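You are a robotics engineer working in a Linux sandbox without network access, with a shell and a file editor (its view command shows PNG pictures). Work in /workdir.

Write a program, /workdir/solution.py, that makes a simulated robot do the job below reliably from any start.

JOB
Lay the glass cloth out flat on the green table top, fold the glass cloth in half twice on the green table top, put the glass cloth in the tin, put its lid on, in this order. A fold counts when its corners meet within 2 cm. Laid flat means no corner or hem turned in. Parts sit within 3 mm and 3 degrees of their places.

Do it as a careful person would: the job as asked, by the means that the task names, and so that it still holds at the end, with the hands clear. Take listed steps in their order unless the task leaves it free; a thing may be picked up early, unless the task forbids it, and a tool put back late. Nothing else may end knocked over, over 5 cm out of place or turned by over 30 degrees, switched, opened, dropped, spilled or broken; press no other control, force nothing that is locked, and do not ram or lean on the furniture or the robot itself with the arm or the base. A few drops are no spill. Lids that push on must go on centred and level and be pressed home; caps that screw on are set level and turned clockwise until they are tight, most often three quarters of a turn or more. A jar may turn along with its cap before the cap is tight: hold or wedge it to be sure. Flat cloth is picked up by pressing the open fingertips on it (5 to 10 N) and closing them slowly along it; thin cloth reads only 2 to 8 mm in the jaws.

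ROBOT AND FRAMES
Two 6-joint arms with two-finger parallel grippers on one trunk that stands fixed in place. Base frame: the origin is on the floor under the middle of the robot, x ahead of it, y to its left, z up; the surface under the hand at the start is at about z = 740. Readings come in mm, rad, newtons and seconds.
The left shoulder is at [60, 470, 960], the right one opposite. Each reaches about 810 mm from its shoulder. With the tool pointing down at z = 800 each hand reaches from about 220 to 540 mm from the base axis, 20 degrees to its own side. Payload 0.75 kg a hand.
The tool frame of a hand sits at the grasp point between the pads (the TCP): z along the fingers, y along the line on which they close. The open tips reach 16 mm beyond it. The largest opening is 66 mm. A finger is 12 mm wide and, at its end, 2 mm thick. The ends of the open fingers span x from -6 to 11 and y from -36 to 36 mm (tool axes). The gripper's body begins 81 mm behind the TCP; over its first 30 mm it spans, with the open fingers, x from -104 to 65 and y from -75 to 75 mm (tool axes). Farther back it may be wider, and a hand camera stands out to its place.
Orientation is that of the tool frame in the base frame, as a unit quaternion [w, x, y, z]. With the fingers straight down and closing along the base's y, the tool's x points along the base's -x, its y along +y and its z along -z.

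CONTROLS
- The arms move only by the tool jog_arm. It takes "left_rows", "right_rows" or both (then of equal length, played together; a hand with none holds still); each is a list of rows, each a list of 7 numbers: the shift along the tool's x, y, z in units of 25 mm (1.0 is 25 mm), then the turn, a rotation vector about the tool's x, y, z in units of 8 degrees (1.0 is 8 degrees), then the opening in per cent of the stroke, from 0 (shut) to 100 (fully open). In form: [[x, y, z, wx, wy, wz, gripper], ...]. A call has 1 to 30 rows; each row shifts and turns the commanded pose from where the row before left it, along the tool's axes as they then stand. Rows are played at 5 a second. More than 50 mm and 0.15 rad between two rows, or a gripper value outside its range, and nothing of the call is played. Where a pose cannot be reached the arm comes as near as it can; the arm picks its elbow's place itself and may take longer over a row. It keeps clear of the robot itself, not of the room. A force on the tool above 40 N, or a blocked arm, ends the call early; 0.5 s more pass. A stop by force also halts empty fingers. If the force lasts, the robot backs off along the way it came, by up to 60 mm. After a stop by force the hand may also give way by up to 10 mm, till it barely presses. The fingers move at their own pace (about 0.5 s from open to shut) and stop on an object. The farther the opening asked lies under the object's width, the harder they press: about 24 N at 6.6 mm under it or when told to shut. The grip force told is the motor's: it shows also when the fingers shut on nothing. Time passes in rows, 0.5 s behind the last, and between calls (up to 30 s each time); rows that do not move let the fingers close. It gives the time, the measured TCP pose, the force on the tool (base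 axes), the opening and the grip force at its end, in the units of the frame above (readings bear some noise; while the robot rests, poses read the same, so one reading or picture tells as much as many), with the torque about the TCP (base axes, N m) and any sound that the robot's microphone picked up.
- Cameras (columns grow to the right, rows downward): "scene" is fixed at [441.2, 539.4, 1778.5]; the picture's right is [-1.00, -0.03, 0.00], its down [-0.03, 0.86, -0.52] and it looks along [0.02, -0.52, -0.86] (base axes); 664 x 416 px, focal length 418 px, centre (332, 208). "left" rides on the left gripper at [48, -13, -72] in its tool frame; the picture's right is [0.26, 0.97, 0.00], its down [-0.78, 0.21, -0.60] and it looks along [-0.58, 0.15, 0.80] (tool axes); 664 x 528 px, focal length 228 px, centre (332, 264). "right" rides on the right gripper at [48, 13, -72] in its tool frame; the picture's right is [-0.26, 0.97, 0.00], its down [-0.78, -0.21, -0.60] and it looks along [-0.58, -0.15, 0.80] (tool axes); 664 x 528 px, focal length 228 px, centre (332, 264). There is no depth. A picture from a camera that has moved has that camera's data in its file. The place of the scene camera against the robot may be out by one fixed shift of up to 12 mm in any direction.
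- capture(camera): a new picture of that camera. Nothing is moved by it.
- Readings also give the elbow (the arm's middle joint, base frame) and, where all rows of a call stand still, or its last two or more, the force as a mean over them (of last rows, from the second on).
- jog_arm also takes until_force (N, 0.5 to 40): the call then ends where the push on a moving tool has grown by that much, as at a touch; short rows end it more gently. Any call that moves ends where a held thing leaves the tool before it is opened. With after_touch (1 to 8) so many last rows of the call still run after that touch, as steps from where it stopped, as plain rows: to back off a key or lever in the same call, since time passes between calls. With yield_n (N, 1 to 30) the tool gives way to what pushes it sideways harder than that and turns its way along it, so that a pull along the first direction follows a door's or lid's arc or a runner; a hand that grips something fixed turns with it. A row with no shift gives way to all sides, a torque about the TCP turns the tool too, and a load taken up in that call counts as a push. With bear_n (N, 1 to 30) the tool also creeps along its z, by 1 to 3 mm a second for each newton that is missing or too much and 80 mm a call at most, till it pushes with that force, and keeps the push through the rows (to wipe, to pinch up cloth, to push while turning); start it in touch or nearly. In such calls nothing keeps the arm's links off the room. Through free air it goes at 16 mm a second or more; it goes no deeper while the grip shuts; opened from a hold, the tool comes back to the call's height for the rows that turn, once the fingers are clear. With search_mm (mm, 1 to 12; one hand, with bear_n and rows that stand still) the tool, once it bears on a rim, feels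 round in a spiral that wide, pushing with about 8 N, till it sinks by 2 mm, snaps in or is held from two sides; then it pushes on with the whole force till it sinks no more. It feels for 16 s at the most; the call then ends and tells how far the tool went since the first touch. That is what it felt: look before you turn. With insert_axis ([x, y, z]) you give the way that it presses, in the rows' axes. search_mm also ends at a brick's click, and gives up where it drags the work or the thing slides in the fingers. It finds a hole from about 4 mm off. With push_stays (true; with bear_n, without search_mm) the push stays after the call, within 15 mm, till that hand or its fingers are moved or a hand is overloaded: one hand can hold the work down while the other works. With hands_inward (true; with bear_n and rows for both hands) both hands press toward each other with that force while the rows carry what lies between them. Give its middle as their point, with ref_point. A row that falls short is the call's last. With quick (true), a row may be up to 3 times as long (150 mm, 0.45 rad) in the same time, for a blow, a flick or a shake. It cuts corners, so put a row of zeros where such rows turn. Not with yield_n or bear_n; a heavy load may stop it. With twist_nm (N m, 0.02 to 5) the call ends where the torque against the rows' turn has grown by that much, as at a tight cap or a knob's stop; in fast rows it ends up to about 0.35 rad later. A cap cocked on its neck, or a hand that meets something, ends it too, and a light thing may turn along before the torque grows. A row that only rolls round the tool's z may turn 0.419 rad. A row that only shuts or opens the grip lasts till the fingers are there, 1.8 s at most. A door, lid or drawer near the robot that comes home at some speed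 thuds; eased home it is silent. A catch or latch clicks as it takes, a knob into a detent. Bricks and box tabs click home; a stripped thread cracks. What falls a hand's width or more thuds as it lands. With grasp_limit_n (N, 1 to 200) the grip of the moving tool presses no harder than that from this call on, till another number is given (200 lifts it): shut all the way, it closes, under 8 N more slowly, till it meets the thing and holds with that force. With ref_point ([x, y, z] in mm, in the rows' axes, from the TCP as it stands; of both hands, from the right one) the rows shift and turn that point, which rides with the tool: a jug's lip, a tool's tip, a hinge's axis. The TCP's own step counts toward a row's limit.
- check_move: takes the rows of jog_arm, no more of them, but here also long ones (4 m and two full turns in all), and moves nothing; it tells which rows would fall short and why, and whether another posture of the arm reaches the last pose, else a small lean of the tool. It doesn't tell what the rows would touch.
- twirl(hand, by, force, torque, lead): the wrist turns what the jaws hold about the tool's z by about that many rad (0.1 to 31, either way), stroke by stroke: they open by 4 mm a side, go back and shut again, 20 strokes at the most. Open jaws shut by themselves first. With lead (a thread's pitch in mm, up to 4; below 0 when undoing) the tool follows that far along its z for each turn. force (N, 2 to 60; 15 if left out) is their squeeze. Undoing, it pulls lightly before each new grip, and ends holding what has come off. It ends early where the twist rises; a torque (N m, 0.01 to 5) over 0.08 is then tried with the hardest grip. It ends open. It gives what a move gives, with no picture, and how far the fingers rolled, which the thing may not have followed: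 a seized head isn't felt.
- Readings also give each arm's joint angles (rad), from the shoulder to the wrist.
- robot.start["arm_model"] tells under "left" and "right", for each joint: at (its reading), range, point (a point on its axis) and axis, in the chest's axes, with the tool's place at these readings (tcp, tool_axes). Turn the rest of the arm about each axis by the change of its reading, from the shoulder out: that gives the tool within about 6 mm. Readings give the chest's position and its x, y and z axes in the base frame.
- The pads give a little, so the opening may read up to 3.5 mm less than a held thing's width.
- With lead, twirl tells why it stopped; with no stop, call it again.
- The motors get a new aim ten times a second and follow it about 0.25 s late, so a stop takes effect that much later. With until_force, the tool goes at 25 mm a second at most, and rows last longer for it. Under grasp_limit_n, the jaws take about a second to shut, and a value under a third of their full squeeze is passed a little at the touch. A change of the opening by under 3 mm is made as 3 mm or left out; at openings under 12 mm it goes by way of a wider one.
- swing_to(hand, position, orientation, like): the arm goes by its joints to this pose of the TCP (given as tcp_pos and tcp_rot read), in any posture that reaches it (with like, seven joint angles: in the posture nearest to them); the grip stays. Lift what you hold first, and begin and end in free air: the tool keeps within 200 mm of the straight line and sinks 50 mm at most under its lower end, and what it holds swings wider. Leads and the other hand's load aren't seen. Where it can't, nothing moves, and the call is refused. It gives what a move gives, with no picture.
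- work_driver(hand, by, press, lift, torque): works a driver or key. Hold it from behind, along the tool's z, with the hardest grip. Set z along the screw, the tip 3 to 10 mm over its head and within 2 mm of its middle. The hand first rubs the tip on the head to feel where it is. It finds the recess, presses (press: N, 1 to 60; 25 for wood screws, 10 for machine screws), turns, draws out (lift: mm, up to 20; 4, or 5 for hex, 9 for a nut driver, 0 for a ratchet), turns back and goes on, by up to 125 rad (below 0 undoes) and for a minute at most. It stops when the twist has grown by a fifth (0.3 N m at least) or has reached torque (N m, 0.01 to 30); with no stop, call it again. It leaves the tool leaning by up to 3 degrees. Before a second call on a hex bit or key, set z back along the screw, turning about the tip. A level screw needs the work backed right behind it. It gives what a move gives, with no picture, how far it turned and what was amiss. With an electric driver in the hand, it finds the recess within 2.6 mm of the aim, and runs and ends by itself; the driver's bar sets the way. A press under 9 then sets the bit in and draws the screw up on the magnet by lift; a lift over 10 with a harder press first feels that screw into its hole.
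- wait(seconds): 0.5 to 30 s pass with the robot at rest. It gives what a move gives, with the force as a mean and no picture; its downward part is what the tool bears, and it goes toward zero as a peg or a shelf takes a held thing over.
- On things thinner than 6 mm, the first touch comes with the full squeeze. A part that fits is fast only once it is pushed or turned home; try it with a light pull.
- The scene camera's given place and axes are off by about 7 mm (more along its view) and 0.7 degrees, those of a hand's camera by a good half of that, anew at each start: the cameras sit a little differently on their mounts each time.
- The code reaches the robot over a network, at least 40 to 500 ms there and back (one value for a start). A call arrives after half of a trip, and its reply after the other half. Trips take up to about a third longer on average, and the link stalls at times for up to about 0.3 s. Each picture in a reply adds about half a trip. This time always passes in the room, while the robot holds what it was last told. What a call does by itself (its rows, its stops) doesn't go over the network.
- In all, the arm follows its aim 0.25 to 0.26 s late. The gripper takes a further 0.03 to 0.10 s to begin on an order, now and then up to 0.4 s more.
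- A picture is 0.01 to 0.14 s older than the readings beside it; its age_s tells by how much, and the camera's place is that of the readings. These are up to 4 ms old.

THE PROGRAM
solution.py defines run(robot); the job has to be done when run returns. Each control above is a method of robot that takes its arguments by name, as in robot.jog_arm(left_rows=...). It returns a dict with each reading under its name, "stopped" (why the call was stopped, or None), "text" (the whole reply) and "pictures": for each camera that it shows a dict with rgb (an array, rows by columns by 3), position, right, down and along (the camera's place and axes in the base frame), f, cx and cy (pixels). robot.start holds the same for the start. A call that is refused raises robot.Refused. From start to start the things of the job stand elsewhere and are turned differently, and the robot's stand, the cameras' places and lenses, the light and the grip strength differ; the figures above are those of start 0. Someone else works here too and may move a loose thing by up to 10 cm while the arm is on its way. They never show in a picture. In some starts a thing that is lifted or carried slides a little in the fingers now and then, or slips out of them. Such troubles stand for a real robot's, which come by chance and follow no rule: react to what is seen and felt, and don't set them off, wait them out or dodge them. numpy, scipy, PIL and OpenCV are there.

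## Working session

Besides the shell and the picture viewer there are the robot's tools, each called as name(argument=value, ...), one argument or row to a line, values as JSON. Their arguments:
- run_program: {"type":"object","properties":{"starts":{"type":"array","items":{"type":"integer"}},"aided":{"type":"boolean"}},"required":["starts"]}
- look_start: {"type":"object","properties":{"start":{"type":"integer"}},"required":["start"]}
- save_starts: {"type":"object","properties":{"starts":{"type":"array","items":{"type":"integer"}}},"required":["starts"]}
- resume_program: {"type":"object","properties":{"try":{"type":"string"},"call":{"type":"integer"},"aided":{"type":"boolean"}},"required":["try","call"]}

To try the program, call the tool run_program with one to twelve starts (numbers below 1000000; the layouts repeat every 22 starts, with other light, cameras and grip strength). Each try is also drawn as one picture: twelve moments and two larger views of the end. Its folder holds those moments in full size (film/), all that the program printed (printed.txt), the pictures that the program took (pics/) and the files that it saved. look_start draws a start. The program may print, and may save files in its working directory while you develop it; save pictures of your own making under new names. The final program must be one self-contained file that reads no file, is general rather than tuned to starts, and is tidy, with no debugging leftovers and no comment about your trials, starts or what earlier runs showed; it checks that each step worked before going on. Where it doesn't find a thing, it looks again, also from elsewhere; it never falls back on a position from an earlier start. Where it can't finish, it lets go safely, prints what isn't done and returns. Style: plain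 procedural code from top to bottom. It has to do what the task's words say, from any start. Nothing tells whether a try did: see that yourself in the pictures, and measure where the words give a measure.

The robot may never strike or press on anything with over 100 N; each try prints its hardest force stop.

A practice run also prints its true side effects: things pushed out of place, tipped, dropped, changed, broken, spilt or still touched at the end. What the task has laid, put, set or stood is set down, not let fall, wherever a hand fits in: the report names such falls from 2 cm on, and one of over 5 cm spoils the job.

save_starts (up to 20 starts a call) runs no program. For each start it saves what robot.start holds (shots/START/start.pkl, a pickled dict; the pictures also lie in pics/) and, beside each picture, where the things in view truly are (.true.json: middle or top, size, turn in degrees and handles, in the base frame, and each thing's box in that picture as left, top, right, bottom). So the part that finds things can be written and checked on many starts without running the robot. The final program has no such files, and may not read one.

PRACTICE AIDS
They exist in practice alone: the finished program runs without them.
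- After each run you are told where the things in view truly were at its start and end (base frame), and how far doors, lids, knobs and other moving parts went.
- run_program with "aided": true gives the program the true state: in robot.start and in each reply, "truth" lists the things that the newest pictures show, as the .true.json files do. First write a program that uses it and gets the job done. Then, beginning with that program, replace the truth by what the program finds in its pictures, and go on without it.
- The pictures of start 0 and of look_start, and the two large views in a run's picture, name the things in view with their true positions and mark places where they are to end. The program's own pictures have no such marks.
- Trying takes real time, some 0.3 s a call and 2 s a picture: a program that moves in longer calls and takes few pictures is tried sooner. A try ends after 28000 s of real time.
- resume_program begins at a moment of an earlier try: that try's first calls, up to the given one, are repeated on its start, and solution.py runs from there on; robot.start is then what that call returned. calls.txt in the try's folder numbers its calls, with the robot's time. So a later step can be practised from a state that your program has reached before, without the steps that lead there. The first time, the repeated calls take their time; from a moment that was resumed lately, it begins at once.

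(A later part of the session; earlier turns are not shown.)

```bash
cd /workdir; for s in 72 73 74 75 76 77 78 79 83 84 85; do echo "== $s"; grep -E " ENDS (taken|lifted|laid|up|pressed|done)| AIM | lower | stroke " runs/055_start$s/log.txt | cut -c7-175 | sed -e 's/ENDS //' -e 's/ ref .*//' | tail -11 | grep -v -E "^(lifted|pressed)"; done
```

```text
== 72
taken l top (3 9 8) (4 7 26) low (327 22 -1) (330 23 -3) hp 18 lp 4 max 328 xy 327 tip (0 0 0)
lower [432.4 76.0] [439.8 -100.7] 4.7 185
laid l top (-32 -6 24) (-22 -8 37) low (-1 0 4) (1 0 1) hp 16 lp 4 max 43 xy 34 tip (-41 -17 18)
AIM 36.8 left=[8.0 0.33 8.1] right=[9.1 -0.98 7.1] ([-0.37 -0.20 1.12] [-2.24 1.48 -0.71])
up l top (-13 -10 11) (5 -7 5) low (-1 0 3) (1 0 1) hp 19 lp 3 max 20 xy 18 tip (-15 -10 49)
stroke left 61.2 5.2
stroke right 58.4 2.29
done l top (-8 -12 11) (5 -6 4) low (-1 0 3) (1 0 1) hp 16 lp 3 max 18 xy 15 tip (-35 19 74)
== 73
taken r top (-2 13 -4) (-2 15 -2) low (315 25 4) (323 25 -8) hp 3 lp 14 max 325 xy 325 tip (0 0 0)
lower [433.6 102.2] [436.8 -72.5] 1.74 178
laid r top (-33 2 16) (-33 4 18) low (-4 0 13) (4 0 1) hp 3 lp 14 max 41 xy 37 tip (-32 -14 19)
AIM 34.6 left=[2.72 0.73 -0.55] right=[0.82 -4.6 -2.26] ([-0.84 -4.7 0.67] [-1.39 0.66 1.51])
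up r top (-2 4 12) (-4 2 20) low (-2 2 4) (2 -2 1) hp 8 lp 5 max 20 xy 6 tip (-3 -17 60)
stroke left 61.2 7.3
stroke right 73.9 21.0
done r top (2 3 12) (8 2 20) low (-2 1 4) (2 -1 1) hp 9 lp 5 max 20 xy 9 tip (-22 26 84)
== 74
taken r top (2 16 22) (4 7 -1) low (323 36 -2) (323 35 -4) hp 25 lp 2 max 323 xy 322 tip (0 0 0)
lower [434.3 106.6] [436.8 -62.9] -0.12 173
laid r top (-32 6 30) (-44 -8 13) low (0 0 12) (0 0 7) hp 25 lp 5 max 45 xy 45 tip (-45 -17 16)
AIM 34.6 left=[0.90 0.14 -2.82] right=[-0.35 -2.23 -3.4] ([-1.52 -1.49 -0.53] [-3.1 0.89 -0.55])
up r top (4 -7 15) (-16 -16 20) low (0 0 9) (0 0 5) hp 22 lp 4 max 27 xy 23 tip (-18 -15 56)
stroke left 51.1 -2.59
stroke right 70.1 14.5
done r top (5 -4 12) (-12 -14 18) low (0 0 6) (0 0 4) hp 20 lp 2 max 23 xy 19 tip (-32 21 82)
== 75
taken l top (-1 14 0) (-1 8 13) low (320 31 -3) (316 32 -5) hp 14 lp 5 max 322 xy 322 tip (0 0 0)
lower [432.6 57.4] [440.5 -116.9] 3.1 179
laid l top (-36 -4 16) (-29 -10 27) low (2 0 8) (-2 0 6) hp 14 lp 5 max 39 xy 38 tip (-35 -21 19)
AIM 36.7 left=[-0.57 3.9 -3.4] right=[2.06 -0.75 -1.68] ([-0.70 -1.92 2.48] [-0.94 3.2 -1.19])
up l top (-16 -5 18) (0 -6 9) low (2 0 7) (-2 0 3) hp 18 lp 6 max 22 xy 19 tip (-6 -21 60)
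stroke left 56.2 4.8
stroke right 51.5 -1.34
done l top (-10 -4 15) (4 -5 8) low (2 0 6) (-2 0 2) hp 16 lp 6 max 16 xy 14 tip (-25 14 84)
== 76
taken l top (6 8 0) (6 5 21) low (324 36 -9) (323 35 -10) hp 21 lp 2 max 321 xy 320 tip (0 0 0)
lower [429.4 83.2] [440.7 -90.3] 3.8 178
laid l top (-40 -14 19) (-29 -16 36) low (1 0 2) (-1 0 1) hp 20 lp 2 max 48 xy 43 tip (-47 -20 19)
AIM 38.3 left=[3.4 1.26 -3.1] right=[1.02 -2.12 -2.24] ([-1.72 -1.12 1.68] [1.41 3.6 -0.89])
up l top (-12 2 11) (6 -2 7) low (1 0 2) (-1 0 1) hp 19 lp 2 max 19 xy 18 tip (-19 -14 59)
stroke left 63.8 8.6
stroke right 55.6 2.51
done l top (-11 0 8) (9 -2 8) low (1 0 2) (-1 0 1) hp 20 lp 2 max 20 xy 20 tip (-35 18 85)
== 77
done l top (-8 -14 10) (24 -18 1) low (0 0 2) (0 0 1) hp 34 lp 2 max 34 xy 32 tip (-29 18 84)
taken l top (1 11 13) (1 0 8) low (326 35 -4) (306 22 1) hp 12 lp 24 max 327 xy 327 tip (0 0 0)
lower [435.5 69.7] [443.3 -105.5] 3.1 180
laid l top (-18 3 25) (-20 -9 22) low (10 8 5) (-10 -8 3) hp 13 lp 26 max 38 xy 34 tip (-26 -11 16)
AIM 35.2 left=[7.2 0.74 7.2] right=[9.0 -0.64 8.3] ([-0.07 0.66 -0.80] [-2.08 2.21 -0.29])
up l top (-4 2 7) (3 -12 15) low (10 8 1) (-10 -8 3) hp 18 lp 25 max 25 xy 25 tip (-2 -5 47)
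stroke left 61.1 6.1
stroke right 60.5 4.8
done l top (-2 3 6) (8 -8 15) low (10 8 1) (-10 -8 3) hp 17 lp 25 max 25 xy 25 tip (-29 31 72)
== 78
taken l top (0 4 8) (1 0 26) low (321 18 -7) (326 16 -8) hp 18 lp 5 max 327 xy 326 tip (0 0 0)
lower [434.1 81.3] [445.5 -94.1] 5.3 186
laid l top (-28 -12 24) (-18 -14 38) low (-2 1 3) (2 -1 1) hp 17 lp 6 max 44 xy 33 tip (-35 -15 18)
AIM 36.0 left=[1.34 4.2 -2.63] right=[-1.28 -3.0 -1.91] ([-0.90 -1.25 0.60] [4.0 6.4 0.02])
up l top (0 -14 12) (18 -18 1) low (-2 1 3) (2 -1 1) hp 22 lp 6 max 28 xy 28 tip (-7 -13 56)
stroke left 67.5 14.1
stroke right 59.9 9.4
done l top (12 -14 6) (22 -18 1) low (-2 0 3) (2 0 1) hp 12 lp 5 max 30 xy 30 tip (-23 21 83)
== 79
taken l top (-6 22 -3) (-4 13 14) low (319 40 -6) (319 35 -8) hp 19 lp 5 max 326 xy 325 tip (0 0 0)
lower [437.8 66.7] [434.9 -111.4] -0.81 182
laid l top (-36 2 17) (-26 -8 32) low (0 2 3) (0 -2 1) hp 21 lp 5 max 40 xy 37 tip (-31 -21 18)
AIM 34.1 left=[0.37 4.4 -3.5] right=[2.34 -0.62 -0.17] ([-0.11 -0.39 1.43] [-1.03 4.7 0.82])
up l top (-10 4 19) (4 0 8) low (0 2 3) (0 -2 1) hp 18 lp 5 max 22 xy 15 tip (-2 -21 61)
stroke left 58.9 6.0
stroke right 53.2 -0.12
done l top (0 4 15) (6 2 3) low (0 2 3) (0 -2 1) hp 14 lp 5 max 16 xy 8 tip (-24 18 86)
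== 83
taken l top (-1 9 -2) (-1 7 -2) low (321 40 -2) (322 43 -9) hp 2 lp 8 max 325 xy 325 tip (0 0 0)
lower [436.3 70.1] [445.4 -100.3] 3.3 178
laid l top (-32 -17 17) (-32 -18 18) low (0 -1 9) (0 1 1) hp 1 lp 8 max 41 xy 37 tip (-32 -21 18)
AIM 34.9 left=[0.83 2.65 -2.66] right=[3.4 -3.9 -2.42] ([-0.91 -1.35 1.49] [-1.89 6.3 1.42])
up l top (6 -18 16) (-6 -6 12) low (0 0 7) (0 0 1) hp 16 lp 6 max 24 xy 19 tip (-2 -19 61)
stroke left 65.8 11.0
stroke right 54.3 -0.59
done l top (6 -16 15) (-6 -5 9) low (0 0 4) (0 0 1) hp 17 lp 3 max 22 xy 17 tip (-21 13 85)
== 84
taken l top (-6 13 13) (-4 9 24) low (304 40 -3) (303 40 7) hp 12 lp 10 max 312 xy 311 tip (0 0 0)
lower [437.1 45.2] [442.3 -127.4] 0.33 178
laid l top (-30 5 21) (-22 3 30) low (1 0 1) (-1 0 11) hp 12 lp 10 max 37 xy 31 tip (-31 -13 15)
AIM 34.5 left=[7.9 1.62 7.5] right=[8.3 0.12 6.1] ([-1.33 0.99 -1.51] [-0.97 2.78 -0.21])
up l top (-24 8 11) (-6 7 9) low (0 -1 1) (0 1 3) hp 18 lp 3 max 28 xy 26 tip (-6 -11 46)
stroke left 61.0 4.4
stroke right 61.3 5.5
done l top (-22 6 11) (-6 8 9) low (0 0 1) (0 0 2) hp 15 lp 2 max 25 xy 23 tip (-26 23 71)
== 85
taken l top (-7 9 -1) (-7 -3 15) low (313 24 -7) (318 22 -8) hp 20 lp 5 max 327 xy 326 tip (0 0 0)
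lower [432.4 77.5] [432.8 -98.4] 1.06 179
laid l top (-40 -6 15) (-30 -18 30) low (-2 0 2) (2 0 1) hp 21 lp 3 max 46 xy 41 tip (-33 -15 16)
AIM 36.8 left=[1.87 3.3 -4.7] right=[2.85 -2.55 -2.04] ([-0.72 -0.88 -0.96] [-0.84 6.0 -0.24])
up l top (2 -10 25) (20 -16 8) low (0 0 2) (0 0 1) hp 25 lp 2 max 27 xy 26 tip (-3 -14 61)
stroke left 77.6 21.7
stroke right 74.6 20.6
done l top (14 -8 15) (22 -12 4) low (0 0 2) (0 0 1) hp 13 lp 2 max 25 xy 25 tip (-23 24 86)
```

```bash
cd /workdir; grep -H "def short_of" dev/parts_v1[4-8]/p6.py; cat > dev/w2.py <<'E'
import sys,re,glob,numpy as np
R=[]
for run in sys.argv[1:]:
  for f in sorted(glob.glob('runs/%s_start*/log.txt'%run)):
    cur={}; bey=None
    for l in open(f):
        if ' ENDS ' in l:
            tag=l.split()[2]; v=[np.array(x.split(),float) for x in re.findall(r'\(([-\d. ]+)\)',l)]
            if tag=='taken': cur={}
            cur[tag]=v
            if tag=='done' and 'laid' in cur and np.abs(v[0]).max()<100 and np.abs(v[1]).max()<100:
                R.append((run,f.split('start')[1][:2],l.split()[3],cur))
def m(P,k):
    d=lambda i,j:np.linalg.norm((P[i]-P[j])[:k]); return max(d(i,j) for i in range(4) for j in range(i))
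for run in sys.argv[1:]:
    S=[r for r in R if r[0]==run]
    f=lambda tag,a:np.array([(r[3][tag][0][a]+r[3][tag][1][a])/2 for r in S])
    print(run,'y taken %.1f laid %.1f±%.1f done %.1f±%.1f'%(f('taken',1).mean(),f('laid',1).mean(),f('laid',1).std(),f('done',1).mean(),f('done',1).std()),'x done %.1f±%.1f'%(f('done',0).mean(),f('done',0).std()),f('done',1).round().astype(int),[r[2] for r in S])
S=[r for r in R if r[0]==sys.argv[-1]]
for dy in (0,3,5,7):
  for dx in (-4,-2,0):
    P=[np.array(r[3]['done'][:4])+np.array([[dx,dy,0]]*2+[[0,0,0]]*2) for r in S]
    print(dx,dy,sorted(round(m(p,3)) for p in P),sorted(round(m(p,2)) for p in P))
E
python3 dev/w2.py 048 049 050 054 055
```

```text
dev/parts_v14/p6.py:def short_of(corners, free, span, short, z, inset=15):
dev/parts_v15/p6.py:def short_of(corner, lie, span, short, z, inset=15):
dev/parts_v16/p6.py:def short_of(corner, lie, span, short, z, inset=15):
dev/parts_v17/p6.py:def short_of(corner, lie, span, short, z, inset=15):
dev/parts_v18/p6.py:def short_of(corner, lie, span, short, z, inset=15):
048 y taken 8.1 laid -9.2±9.8 done -4.6±10.1 x done -14.3±18.4 [-23   6   0  -6   0] ['l', 'l', 'l', 'l', 'l']
049 y taken 7.7 laid -4.6±5.7 done -0.9±7.5 x done 12.9±9.4 [ -4  -7   4   0   4   3   5 -18  11   1  -8] ['l', 'l', 'l', 'l', 'l', 'l', 'r', 'l', 'r', 'r', 'l']
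050 y taken 13.7 laid -0.9±6.8 done 2.9±8.3 x done -1.3±7.0 [ 2  8 -9  9  1 -7 16] ['r', 'l', 'l', 'l', 'l', 'l', 'l']
054 y taken 11.1 laid -1.4±6.4 done 1.1±8.2 x done -9.7±10.7 [ -4   2  -7   0  -3  18  -2 -10  10   7] ['l', 'l', 'l', 'l', 'l', 'l', 'l', 'r', 'l', 'l']
055 y taken 8.3 laid -7.5±7.3 done -5.5±7.1 x done 2.6±8.5 [ -9   2  -9  -4  -1 -16  -2 -16   3 -10   7 -10] ['l', 'r', 'r', 'l', 'l', 'l', 'l', 'l', 'l', 'l', 'l', 'l']
-4 0 [16, 19, 19, 20, 20, 21, 22, 25, 26, 27, 28, 33] [6, 7, 16, 16, 18, 20, 21, 22, 26, 27, 27, 32]
-2 0 [15, 17, 19, 20, 20, 22, 24, 24, 26, 27, 28, 33] [6, 8, 15, 16, 16, 20, 20, 23, 25, 26, 28, 32]
0 0 [15, 16, 18, 20, 20, 22, 23, 25, 25, 26, 30, 33] [7, 10, 14, 15, 17, 20, 20, 23, 25, 26, 30, 32]
-4 3 [17, 18, 19, 19, 20, 20, 20, 24, 25, 26, 29, 33] [8, 10, 16, 16, 16, 20, 20, 20, 25, 26, 28, 32]
-2 3 [17, 17, 17, 20, 20, 20, 22, 23, 26, 27, 28, 33] [9, 9, 14, 14, 16, 20, 20, 22, 26, 26, 27, 32]
0 3 [16, 16, 17, 20, 20, 21, 21, 24, 26, 26, 28, 33] [9, 11, 14, 14, 16, 20, 20, 24, 24, 26, 28, 32]
-4 5 [18, 18, 18, 18, 20, 20, 21, 23, 24, 26, 30, 33] [10, 12, 15, 16, 16, 19, 20, 20, 24, 26, 28, 32]
-2 5 [16, 17, 18, 18, 20, 21, 21, 22, 26, 26, 28, 33] [10, 11, 14, 14, 16, 20, 20, 21, 26, 26, 26, 32]
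0 5 [16, 16, 18, 19, 20, 21, 21, 23, 26, 27, 27, 33] [11, 12, 14, 14, 16, 20, 20, 23, 25, 26, 27, 32]
-4 7 [17, 17, 19, 19, 20, 20, 22, 22, 23, 26, 31, 33] [12, 14, 14, 16, 16, 19, 20, 20, 23, 26, 29, 32]
-2 7 [16, 17, 17, 19, 20, 21, 21, 22, 25, 26, 29, 33] [11, 13, 14, 14, 16, 20, 20, 21, 25, 26, 27, 32]
0 7 [16, 16, 18, 19, 20, 21, 22, 23, 26, 26, 27, 33] [13, 13, 14, 14, 16, 20, 20, 23, 26, 26, 26, 32]
```

```bash
cd /workdir; cat dev/rr.py | head -30; for s in 73 78 84 85; do ls runs/055_start$s | grep -c round; done; python3 dev/rr.py 7 055:73:all 055:78:all
```

```text
# rr.py cols run:start:roundidx,... -> plan pictures of rounds
import sys,glob,cv2,numpy as np; sys.path.insert(0,'/workdir/dev'); import dl
ims=[]
for a in sys.argv[2:]:
    run,s,ks=a.split(':'); fs=sorted(glob.glob('/workdir/runs/%s_start%s/d*_round.png'%(run,s)))
    for k in (range(len(fs)) if ks=='all' else map(int,ks.split(','))):
        im=cv2.imread(fs[k])[35:295,35:295,::-1].copy(); im=cv2.resize(im,(330,330),interpolation=cv2.INTER_CUBIC); cv2.putText(im,'%s r%d'%(s,k),(2,12),0,.45,(255,255,0),1); ims.append(im)
dl.grid(ims,int(sys.argv[1]),'a')
14
15
14
12
```

View /workdir/view/a.png

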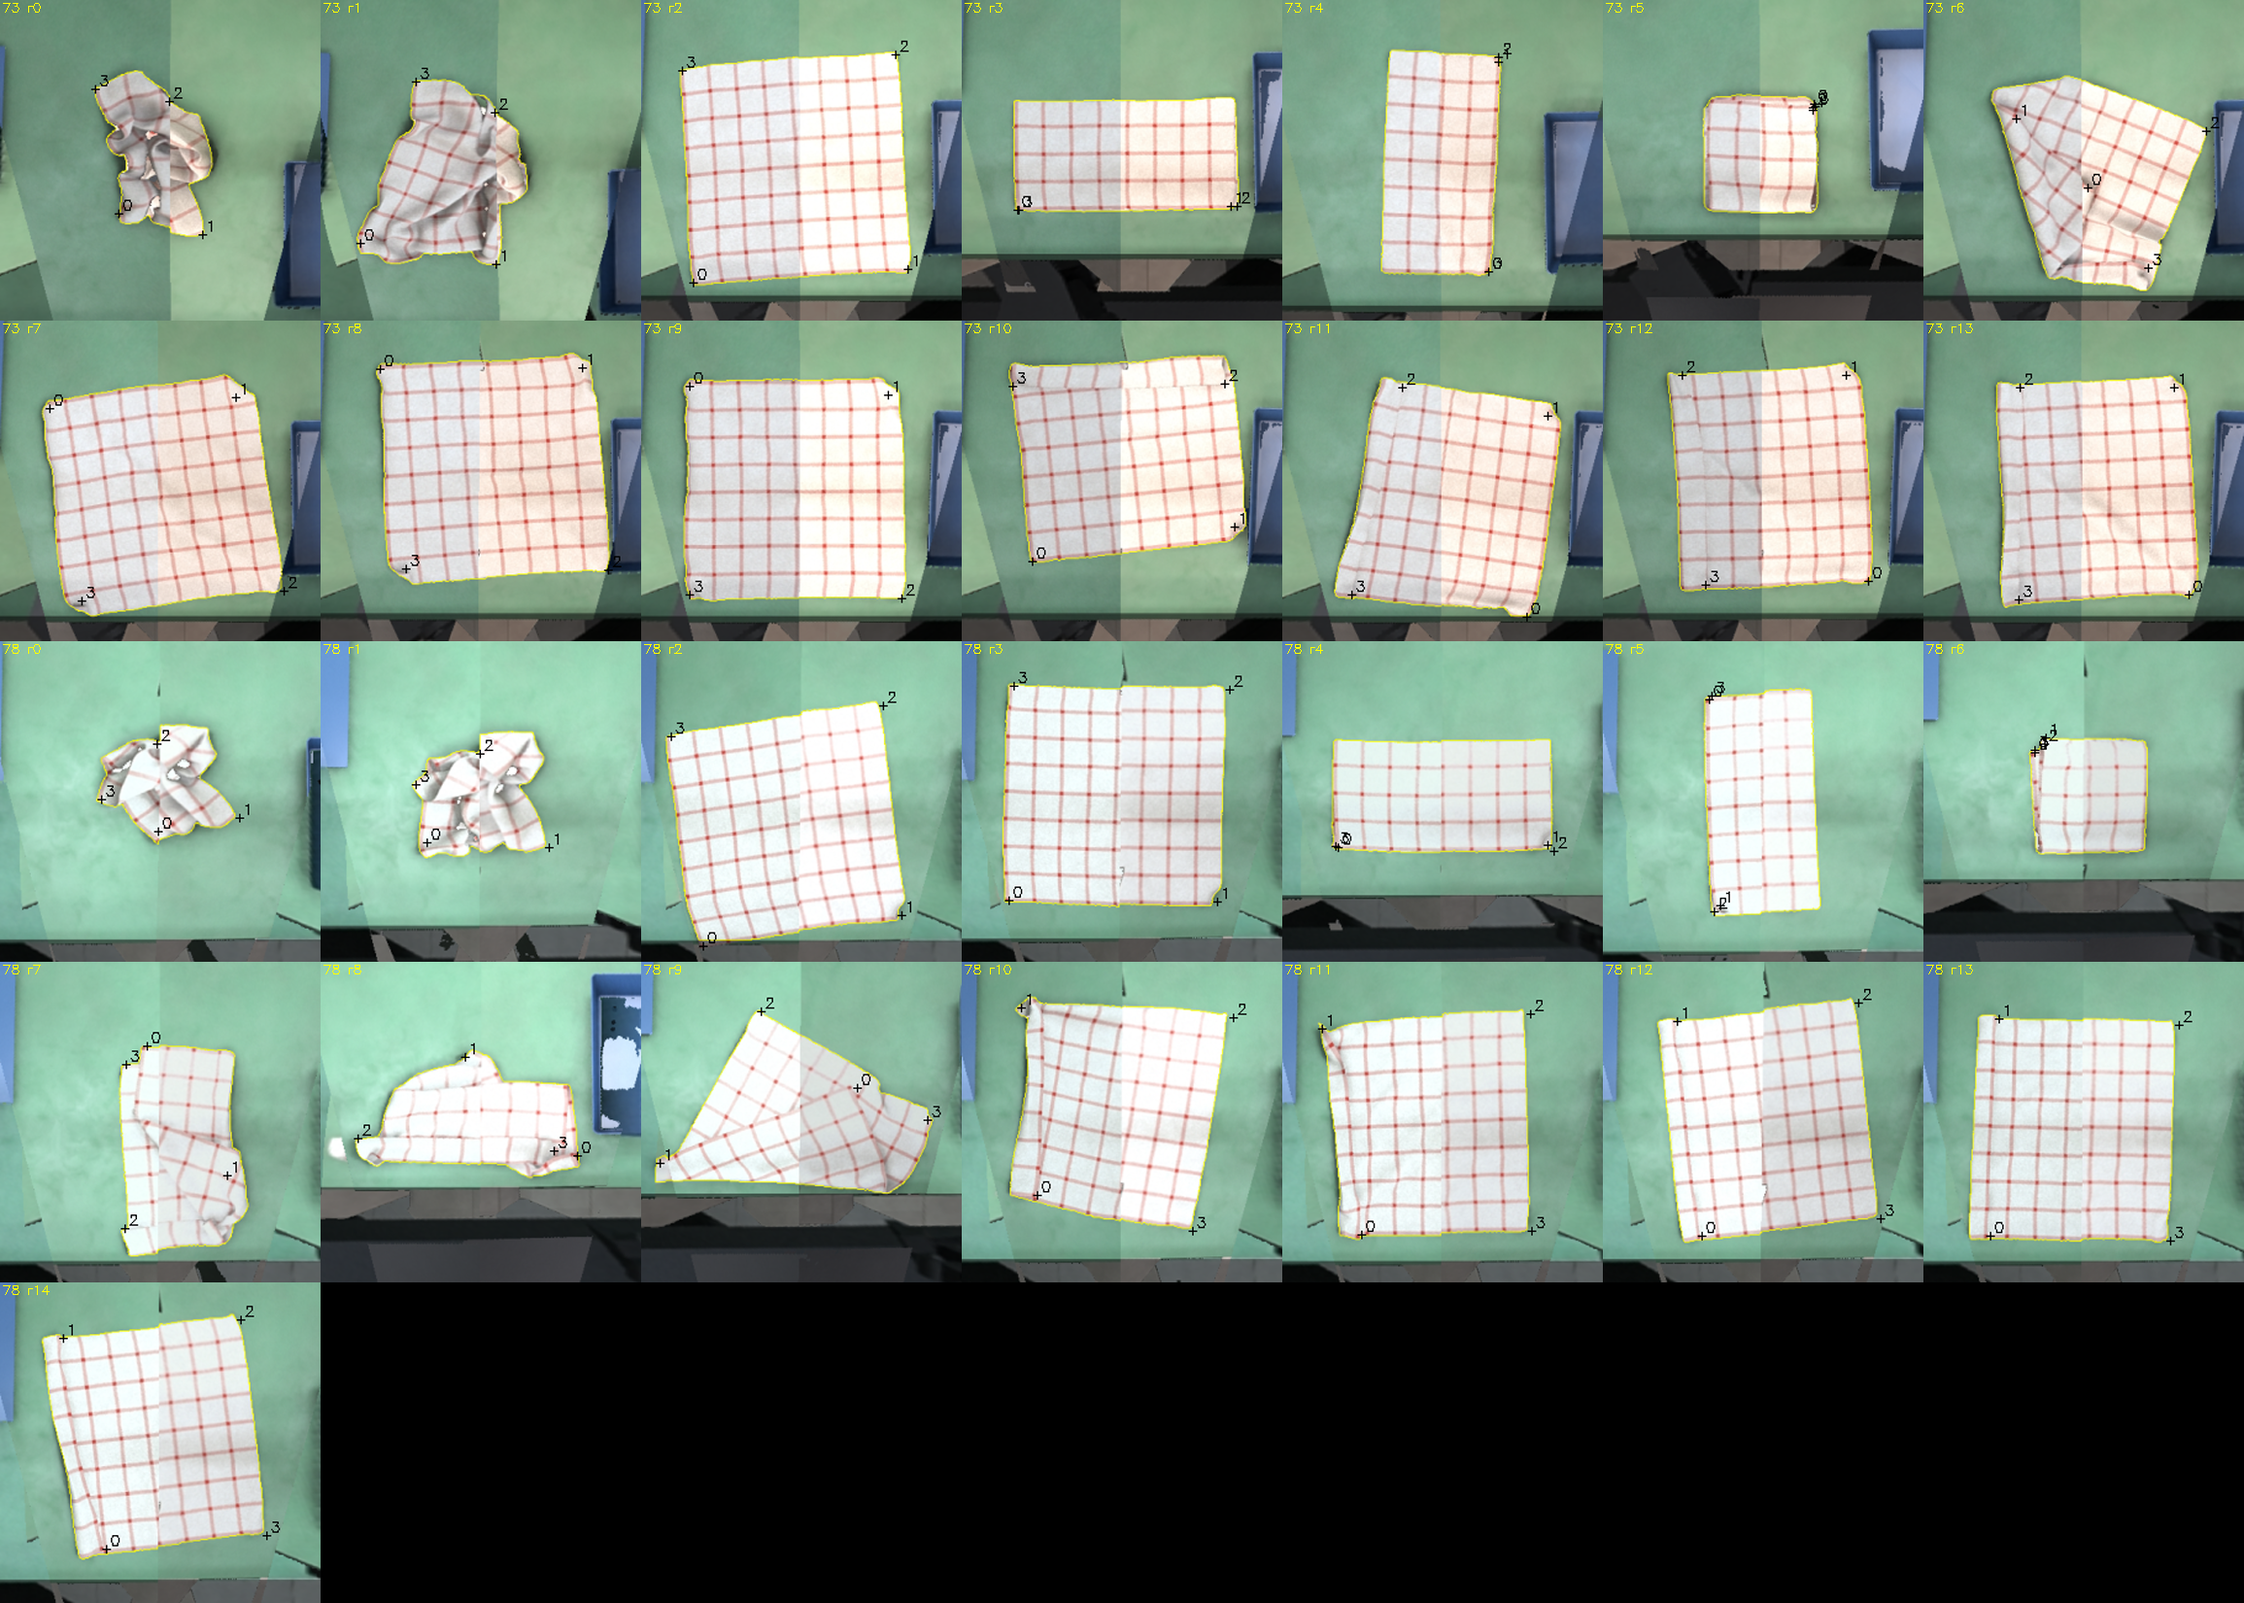

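```bash
cd /workdir; cat > dev/w3.py <<'E'
import sys,re,glob,numpy as np
R=[]
def C(l): return np.array(re.findall(r'-?\d+',l[l.index('(('):]),float).reshape(4,3)
for run in sys.argv[1:]:
  for f in sorted(glob.glob('runs/%s_start*/log.txt'%run)):
    n=0; flat=None
    for l in open(f):
        if ' ROUND ' in l: rd=l.split()[2]
        if ' ROUND 0' in l: n=0
        if 'TRUE NOW' in l:
            now=C(l)
            if rd=='0': flat=now
        if 'TRUE taken' in l: tk=C(l)
        if 'TRUE done' in l: dn=C(l)
        if ' ENDS taken' in l:
            n+=1; before=now; taken=tk; free=l.split()[3]; g=l.split('g (')[1].split()[0]
        if ' ENDS done' in l and flat is not None:
            near=np.argsort(before[:,0])[:2]; near=near[np.argsort(flat[near,0])]; far=[i for i in range(4) if i not in near]
            d=lambda P,i,j,k=3:np.linalg.norm((P[i]-P[j])[:k]); m=lambda k:max(d(dn,i,j,k) for i in range(4) for j in range(i))
            ref=dn[far].mean(0); ref[2]=740; s=[1,1 if free=='l' else -1,1]
            R.append((d(before,*near),'%s:%-2s %s n%d top %d bot %d | pair0 %2.0f z %2.0f %2.0f | g %s taken z %2.0f %2.0f | end upper %-14s under %-14s hp %2.0f lp %2.0f max %3.0f xy %3.0f'%(run,f.split('start')[1].split('/')[0],free,n,*near,d(before,*near),*(before[near,2]-740),g,*(taken[near,2]-740),((dn[near[1]]-ref)*s).astype(int),((dn[near[0]]-ref)*s).astype(int),d(dn,*near),d(dn,*far),m(3),m(2))))
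for r in sorted(R): print(r[1])
E
python3 dev/w3.py 048 049 054 055
```

```text
048:4  l n1 top 1 bot 2 | pair0  2 z  4  2 | g 7.7 taken z 23 18 | end upper [-114 -207   10] under [  8 -10  16]  hp 232 lp  2 max 237 xy 237
048:7  r n1 top 0 bot 3 | pair0  2 z  6  5 | g 9.6 taken z 19 14 | end upper [-139 -169   29] under [ 0 -4 12]     hp 216 lp  2 max 221 xy 219
055:73 r n1 top 0 bot 3 | pair0  3 z  1  1 | g 2.70 taken z  7  5 | end upper [ 2  3 12]     under [ 7  2 20]     hp  9 lp  5 max  20 xy   9
048:0  l n1 top 1 bot 2 | pair0  3 z  3  1 | g 9.9 taken z 26 17 | end upper [-121 -168   11] under [ 5 -6 15]     hp 206 lp  6 max 209 xy 209
054:58 l n1 top 0 bot 1 | pair0  3 z  3  1 | g 2.60 taken z  8  7 | end upper [-29   5  13]  under [-10   8  15]  hp 19 lp 10 max  33 xy  31
055:76 l n1 top 1 bot 2 | pair0  3 z  4  1 | g 2.70 taken z 32 11 | end upper [-11   0   8]  under [ 9 -1  8]     hp 20 lp  2 max  20 xy  20
048:8  r n1 top 0 bot 3 | pair0  3 z  3  1 | g 10.3 taken z 27  4 | end upper [-140 -180    9] under [ 0  1 10]     hp 229 lp  8 max 230 xy 229
055:84 l n1 top 2 bot 3 | pair0  3 z  5  3 | g 3.0 taken z 28 17 | end upper [-21   5  11]  under [-6  7  9]     hp 15 lp  2 max  25 xy  23
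054:48 l n1 top 1 bot 2 | pair0  4 z  3  1 | g 3.4 taken z 11  4 | end upper [-20   1  18]  under [-14  -6  15]  hp 10 lp  9 max  27 xy  21
055:74 r n1 top 0 bot 3 | pair0  5 z  6  4 | g 3.4 taken z 33 10 | end upper [-12 -13  18]  under [ 5 -4 12]     hp 20 lp  2 max  23 xy  19
049:1  l n1 top 1 bot 2 | pair0  5 z  4  1 | g 2.90 taken z 21  7 | end upper [15 -4 17]     under [ 20 -10  10]  hp 10 lp  1 max  25 xy  23
049:4  l n1 top 2 bot 1 | pair0  5 z 11  7 | g 2.40 taken z 22 16 | end upper [ 4  2 11]     under [22  3  8]     hp 18 lp 16 max  27 xy  26
048:10 l n1 top 1 bot 2 | pair0  5 z  6  5 | g 2.20 taken z 25 20 | end upper [-57 -23  17]  under [-44 -22  10]  hp 15 lp  8 max  67 xy  65
049:8  r n1 top 0 bot 3 | pair0  5 z  6  6 | g 2.30 taken z 17 16 | end upper [-11   2  14]  under [-5  0  8]     hp  9 lp  2 max  17 xy  12
054:49 r n4 top 1 bot 0 | pair0  5 z  6  1 | g 2.70 taken z 21 11 | end upper [-44  -9  14]  under [-23  -9  19]  hp 22 lp  8 max  47 xy  46
049:5  r n1 top 0 bot 3 | pair0  6 z 13  7 | g 2.30 taken z 34 24 | end upper [6 6 5]        under [16  3  1]     hp 11 lp  1 max  16 xy  16
055:72 l n1 top 1 bot 2 | pair0  6 z  6  1 | g 2.40 taken z 30 12 | end upper [ -8 -12  11]  under [ 5 -6  4]     hp 16 lp  3 max  18 xy  15
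055:83 l n1 top 1 bot 2 | pair0  6 z  3  1 | g 2.40 taken z  8  8 | end upper [-5 -5  9]     under [  6 -16  15]  hp 17 lp  3 max  22 xy  17
054:42 l n1 top 1 bot 2 | pair0  6 z  6  1 | g 6.0 taken z 10  6 | end upper [-3 -4 17]     under [ 1 -5 14]     hp  5 lp  3 max  17 xy   6
049:10 l n1 top 1 bot 2 | pair0  7 z  8  1 | g 2.20 taken z 38 21 | end upper [13  5  3]     under [29  2  1]     hp 16 lp  3 max  30 xy  30
049:7  r n1 top 0 bot 3 | pair0  8 z  4  1 | g 3.0 taken z 14 12 | end upper [-3 12  3]     under [ 2 10  3]     hp  6 lp 13 max  19 xy  19
048:9  l n1 top 1 bot 2 | pair0  8 z 12  5 | g 3.1 taken z 31 18 | end upper [-9  1  9]     under [-3 -2  7]     hp  7 lp  2 max  11 xy  10
048:3  l n1 top 1 bot 2 | pair0  8 z  9  2 | g 2.90 taken z 20 11 | end upper [-12   2   9]  under [-2 -2 11]     hp 11 lp  2 max  14 xy  13
048:11 l n1 top 1 bot 2 | pair0  8 z  9  1 | g 1.50 taken z 35  7 | end upper [-172 -213    2] under [ 33 -20   1]  hp 282 lp  4 max 282 xy 282
055:77 l n1 top 1 bot 2 | pair0  8 z  7 11 | g 2.60 taken z 13 18 | end upper [-1  3  6]     under [ 7 -8 15]     hp 17 lp 25 max  25 xy  25
049:9  l n1 top 1 bot 2 | pair0  9 z  6  1 | g 2.40 taken z 22 21 | end upper [ 15 -10  10]  under [18 -5  1]     hp 11 lp  6 max  22 xy  21
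049:6  l n1 top 2 bot 3 | pair0 10 z 10  1 | g 2.20 taken z 24 14 | end upper [ 18 -19   3]  under [ 22 -15   1]  hp  6 lp  3 max  29 xy  29
055:75 l n1 top 1 bot 2 | pair0 10 z  8  1 | g 2.20 taken z 23 10 | end upper [-10  -4  15]  under [ 3 -5  8]     hp 16 lp  6 max  16 xy  14
048:6  l n1 top 1 bot 2 | pair0 10 z  9  5 | g 2.80 taken z 20 15 | end upper [-15   0   6]  under [  8 -13  10]  hp 27 lp  6 max  27 xy  26
054:44 l n1 top 1 bot 2 | pair0 10 z 11  1 | g 3.7 taken z 35 15 | end upper [ 1 -5 12]     under [ 4 -9  4]     hp  9 lp  6 max  12 xy  11
054:47 l n1 top 2 bot 1 | pair0 11 z 14  4 | g 2.20 taken z 28  7 | end upper [-34  14  13]  under [ 8 23  5]     hp 44 lp 40 max  48 xy  46
055:79 l n1 top 1 bot 2 | pair0 12 z 13  1 | g 4.1 taken z 23  6 | end upper [ 0  4 15]     under [5 2 3]        hp 14 lp  5 max  16 xy   8
049:3  l n4 top 1 bot 2 | pair0 13 z 12  1 | g 2.60 taken z 37 17 | end upper [4 4 9]        under [25  3  1]     hp 22 lp  9 max  29 xy  29
054:45 l n1 top 1 bot 2 | pair0 13 z  5  4 | g 4.1 taken z 24 17 | end upper [-4  1  7]     under [-7  0  5]     hp  4 lp 29 max  29 xy  29
048:13 l n1 top 1 bot 2 | pair0 14 z 11  1 | g 2.60 taken z 28 17 | end upper [-13   8  13]  under [8 5 5]        hp 24 lp  7 max  24 xy  22
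049:0  l n1 top 1 bot 2 | pair0 14 z 14  1 | g 2.70 taken z 28 21 | end upper [ 0 -3 10]     under [26 -6  1]     hp 28 lp  5 max  28 xy  28
055:77 l n1 top 1 bot 2 | pair0 15 z 18  5 | g 2.20 taken z 29 22 | end upper [ -7 -13  10]  under [ 24 -18   1]  hp 34 lp  2 max  34 xy  32
054:57 l n1 top 1 bot 2 | pair0 18 z 18  1 | g 2.90 taken z 35  5 | end upper [-24  10  19]  under [18  9  1]     hp 47 lp  2 max  47 xy  43
055:85 l n1 top 1 bot 2 | pair0 19 z 15  1 | g 6.9 taken z 24  8 | end upper [14 -8 15]     under [ 21 -11   4]  hp 13 lp  2 max  25 xy  25
049:2  l n1 top 1 bot 2 | pair0 20 z 17  1 | g 6.2 taken z 26  9 | end upper [21  1 15]     under [28 -1  1]     hp 16 lp  5 max  31 xy  31
054:43 l n1 top 1 bot 2 | pair0 20 z 18  1 | g 3.0 taken z 36  7 | end upper [-7  0 19]     under [1 3 3]        hp 19 lp 18 max  21 xy  18
055:78 l n1 top 1 bot 2 | pair0 21 z 23  7 | g 2.20 taken z 35 17 | end upper [ 12 -14   6]  under [ 22 -17   1]  hp 12 lp  5 max  30 xy  30
054:46 l n1 top 1 bot 2 | pair0 23 z 21  4 | g 3.5 taken z 32  4 | end upper [-7 -2 19]     under [ 2 -3  4]     hp 18 lp  2 max  20 xy   9
```

```bash
cd /workdir; for f in runs/055_start*/log.txt runs/054_start*/log.txt; do grep -E "ROUND|folded\?|JUDGE 2|stripes" $f | grep -A3 "ROUND 2" | grep -v -E "ROUND|^--" | cut -c7- | head -3 | tr '\n' ' ' | sed "s|^|${f:5:3}:${f:14:2} |"; echo; done | grep . | cut -c1-230
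```

```text
055:72 folded? ([173.1 182.7 178.8 183.6] [5.5 2.76 4.7 3.1] [1.26 1.39 2.02 1.18]) JUDGE 2 True 18.0 stripes ((4.4 0.50) (10.1 0.61)) -0.88 5.2 L 183.6 353.0 
055:73 folded? ([184.4 188.1 183.2 189.9] [6.7 6.8 9.1 13.7] [1.53 1.19 2.27 0.94]) JUDGE 2 True 20.1 stripes ((14.4 0.64) (0.33 0.69)) 6.8 21.0 L 188.1 358.9 
055:74 folded? ([173.8 182.7 172.9 186.4] [4.9 5.6 9.0 6.4] [1.10 1.30 1.02 1.64]) JUDGE 2 True 22.6 stripes ((13.6 0.66) (7.8 0.64)) 4.0 14.5 L 182.7 349.1 
055:75 folded? ([180.6 180.3 182.4 183.2] [4.7 4.1 2.33 4.2] [1.84 0.83 1.68 1.31]) JUDGE 2 True 16.3 stripes ((7.6 0.68) (6.4 0.67)) 1.13 4.8 L 183.2 350.1 
055:76 folded? ([181.1 176.9 181.1 189.8] [6.9 3.6 0.83 6.3] [1.37 0.56 2.34 1.13]) JUDGE 2 True 20.1 stripes ((15.2 0.67) (0.86 0.70)) -1.10 8.6 L 189.8 347.1 
055:77 folded? ([162.0 179.3 197.9 197.0] [7.1 2.30 14.2 19.0] [1.74 3.4 2.98 3.6]) JUDGE 2 False 33.6 
055:78 folded? ([177.2 181.8 193.8 187.9] [5.5 2.75 7.5 18.9] [1.46 0.96 0.96 5.0]) JUDGE 2 False 30.1 
055:79 folded? ([180.5 182.5 186.4 185.3] [6.1 5.9 7.6 5.8] [1.13 0.90 0.72 0.90]) JUDGE 2 True 15.7 stripes ((2.49 0.64) (1.14 0.66)) -2.25 6.0 L 185.3 357.8 
055:83 folded? ([176.6 180.1 175.8 195.4] [10.1 3.7 4.6 16.0] [2.08 0.87 2.58 1.20]) JUDGE 2 False 22.4 
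055:84 folded? ([177.2 180.0 186.3 185.8] [2.82 6.4 2.30 10.3] [3.1 2.36 2.32 1.26]) JUDGE 2 True 24.9 stripes ((19.2 0.41) (6.8 0.69)) 2.69 4.4 L 185.8 340.9 
055:85 folded? ([178.5 183.5 183.5 185.5] [4.5 4.8 5.1 10.9] [1.40 1.11 2.50 2.19]) JUDGE 2 True 25.1 stripes ((-0.42 0.59) (6.2 0.58)) -1.30 21.7 L 185.5 355.9 
054:42 folded? ([179.0 178.9 180.3 184.0] [7.9 4.1 3.0 3.9] [1.66 1.29 1.83 0.97]) JUDGE 2 True 17.2 stripes ((-0.20 0.64) (1.39 0.58)) -3.6 8.1 L 184.0 353.8 
054:43 folded? ([180.1 181.1 178.1 188.5] [1.75 8.9 6.9 10.6] [1.44 2.01 3.2 0.99]) JUDGE 2 True 20.7 stripes ((9.4 0.69) (7.8 0.66)) 0.66 15.6 L 188.5 353.4 
054:44 folded? ([183.3 179.0 190.0 182.8] [8.4 3.8 4.7 4.7] [2.34 1.18 1.43 0.60]) JUDGE 2 True 11.7 stripes ((1.36 0.70) (6.3 0.67)) -3.7 6.1 L 182.8 353.0 
054:45 folded? ([181.4 180.2 179.0 189.1] [6.1 4.1 3.2 16.2] [1.49 1.17 3.5 1.20]) JUDGE 2 True 29.1 stripes ((12.1 0.60) (12.7 0.48)) -0.69 15.1 L 189.1 351.5 
054:46 folded? ([179.8 182.2 178.4 179.3] [3.6 3.7 5.3 1.81] [1.66 1.41 2.51 1.35]) JUDGE 2 True 19.5 stripes ((4.1 0.64) (-2.31 0.62)) -2.64 6.1 L 179.3 348.1 
054:49 folded? ([183.8 162.0 180.8 149.4] [2.42 15.1 5.8 3.8] [6.3 1.36 1.58 1.43]) JUDGE 2 True 46.6 stripes ((0.23 0.48) (7.3 0.36)) 2.05 2.91 L 162.0 354.9 
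054:57 folded? ([175.4 184.5 189.2 197.9] [5.9 2.80 20.9 9.3] [1.16 1.24 12.5 2.85]) JUDGE 2 False 46.6 
054:58 folded? ([173.8 182.8 191.4 181.9] [3.00 4.0 8.1 14.6] [1.71 2.04 2.65 6.4]) JUDGE 2 True 33.5 stripes ((18.6 0.61) (5.2 0.60)) 4.3 4.7 L 181.9 336.6 
```

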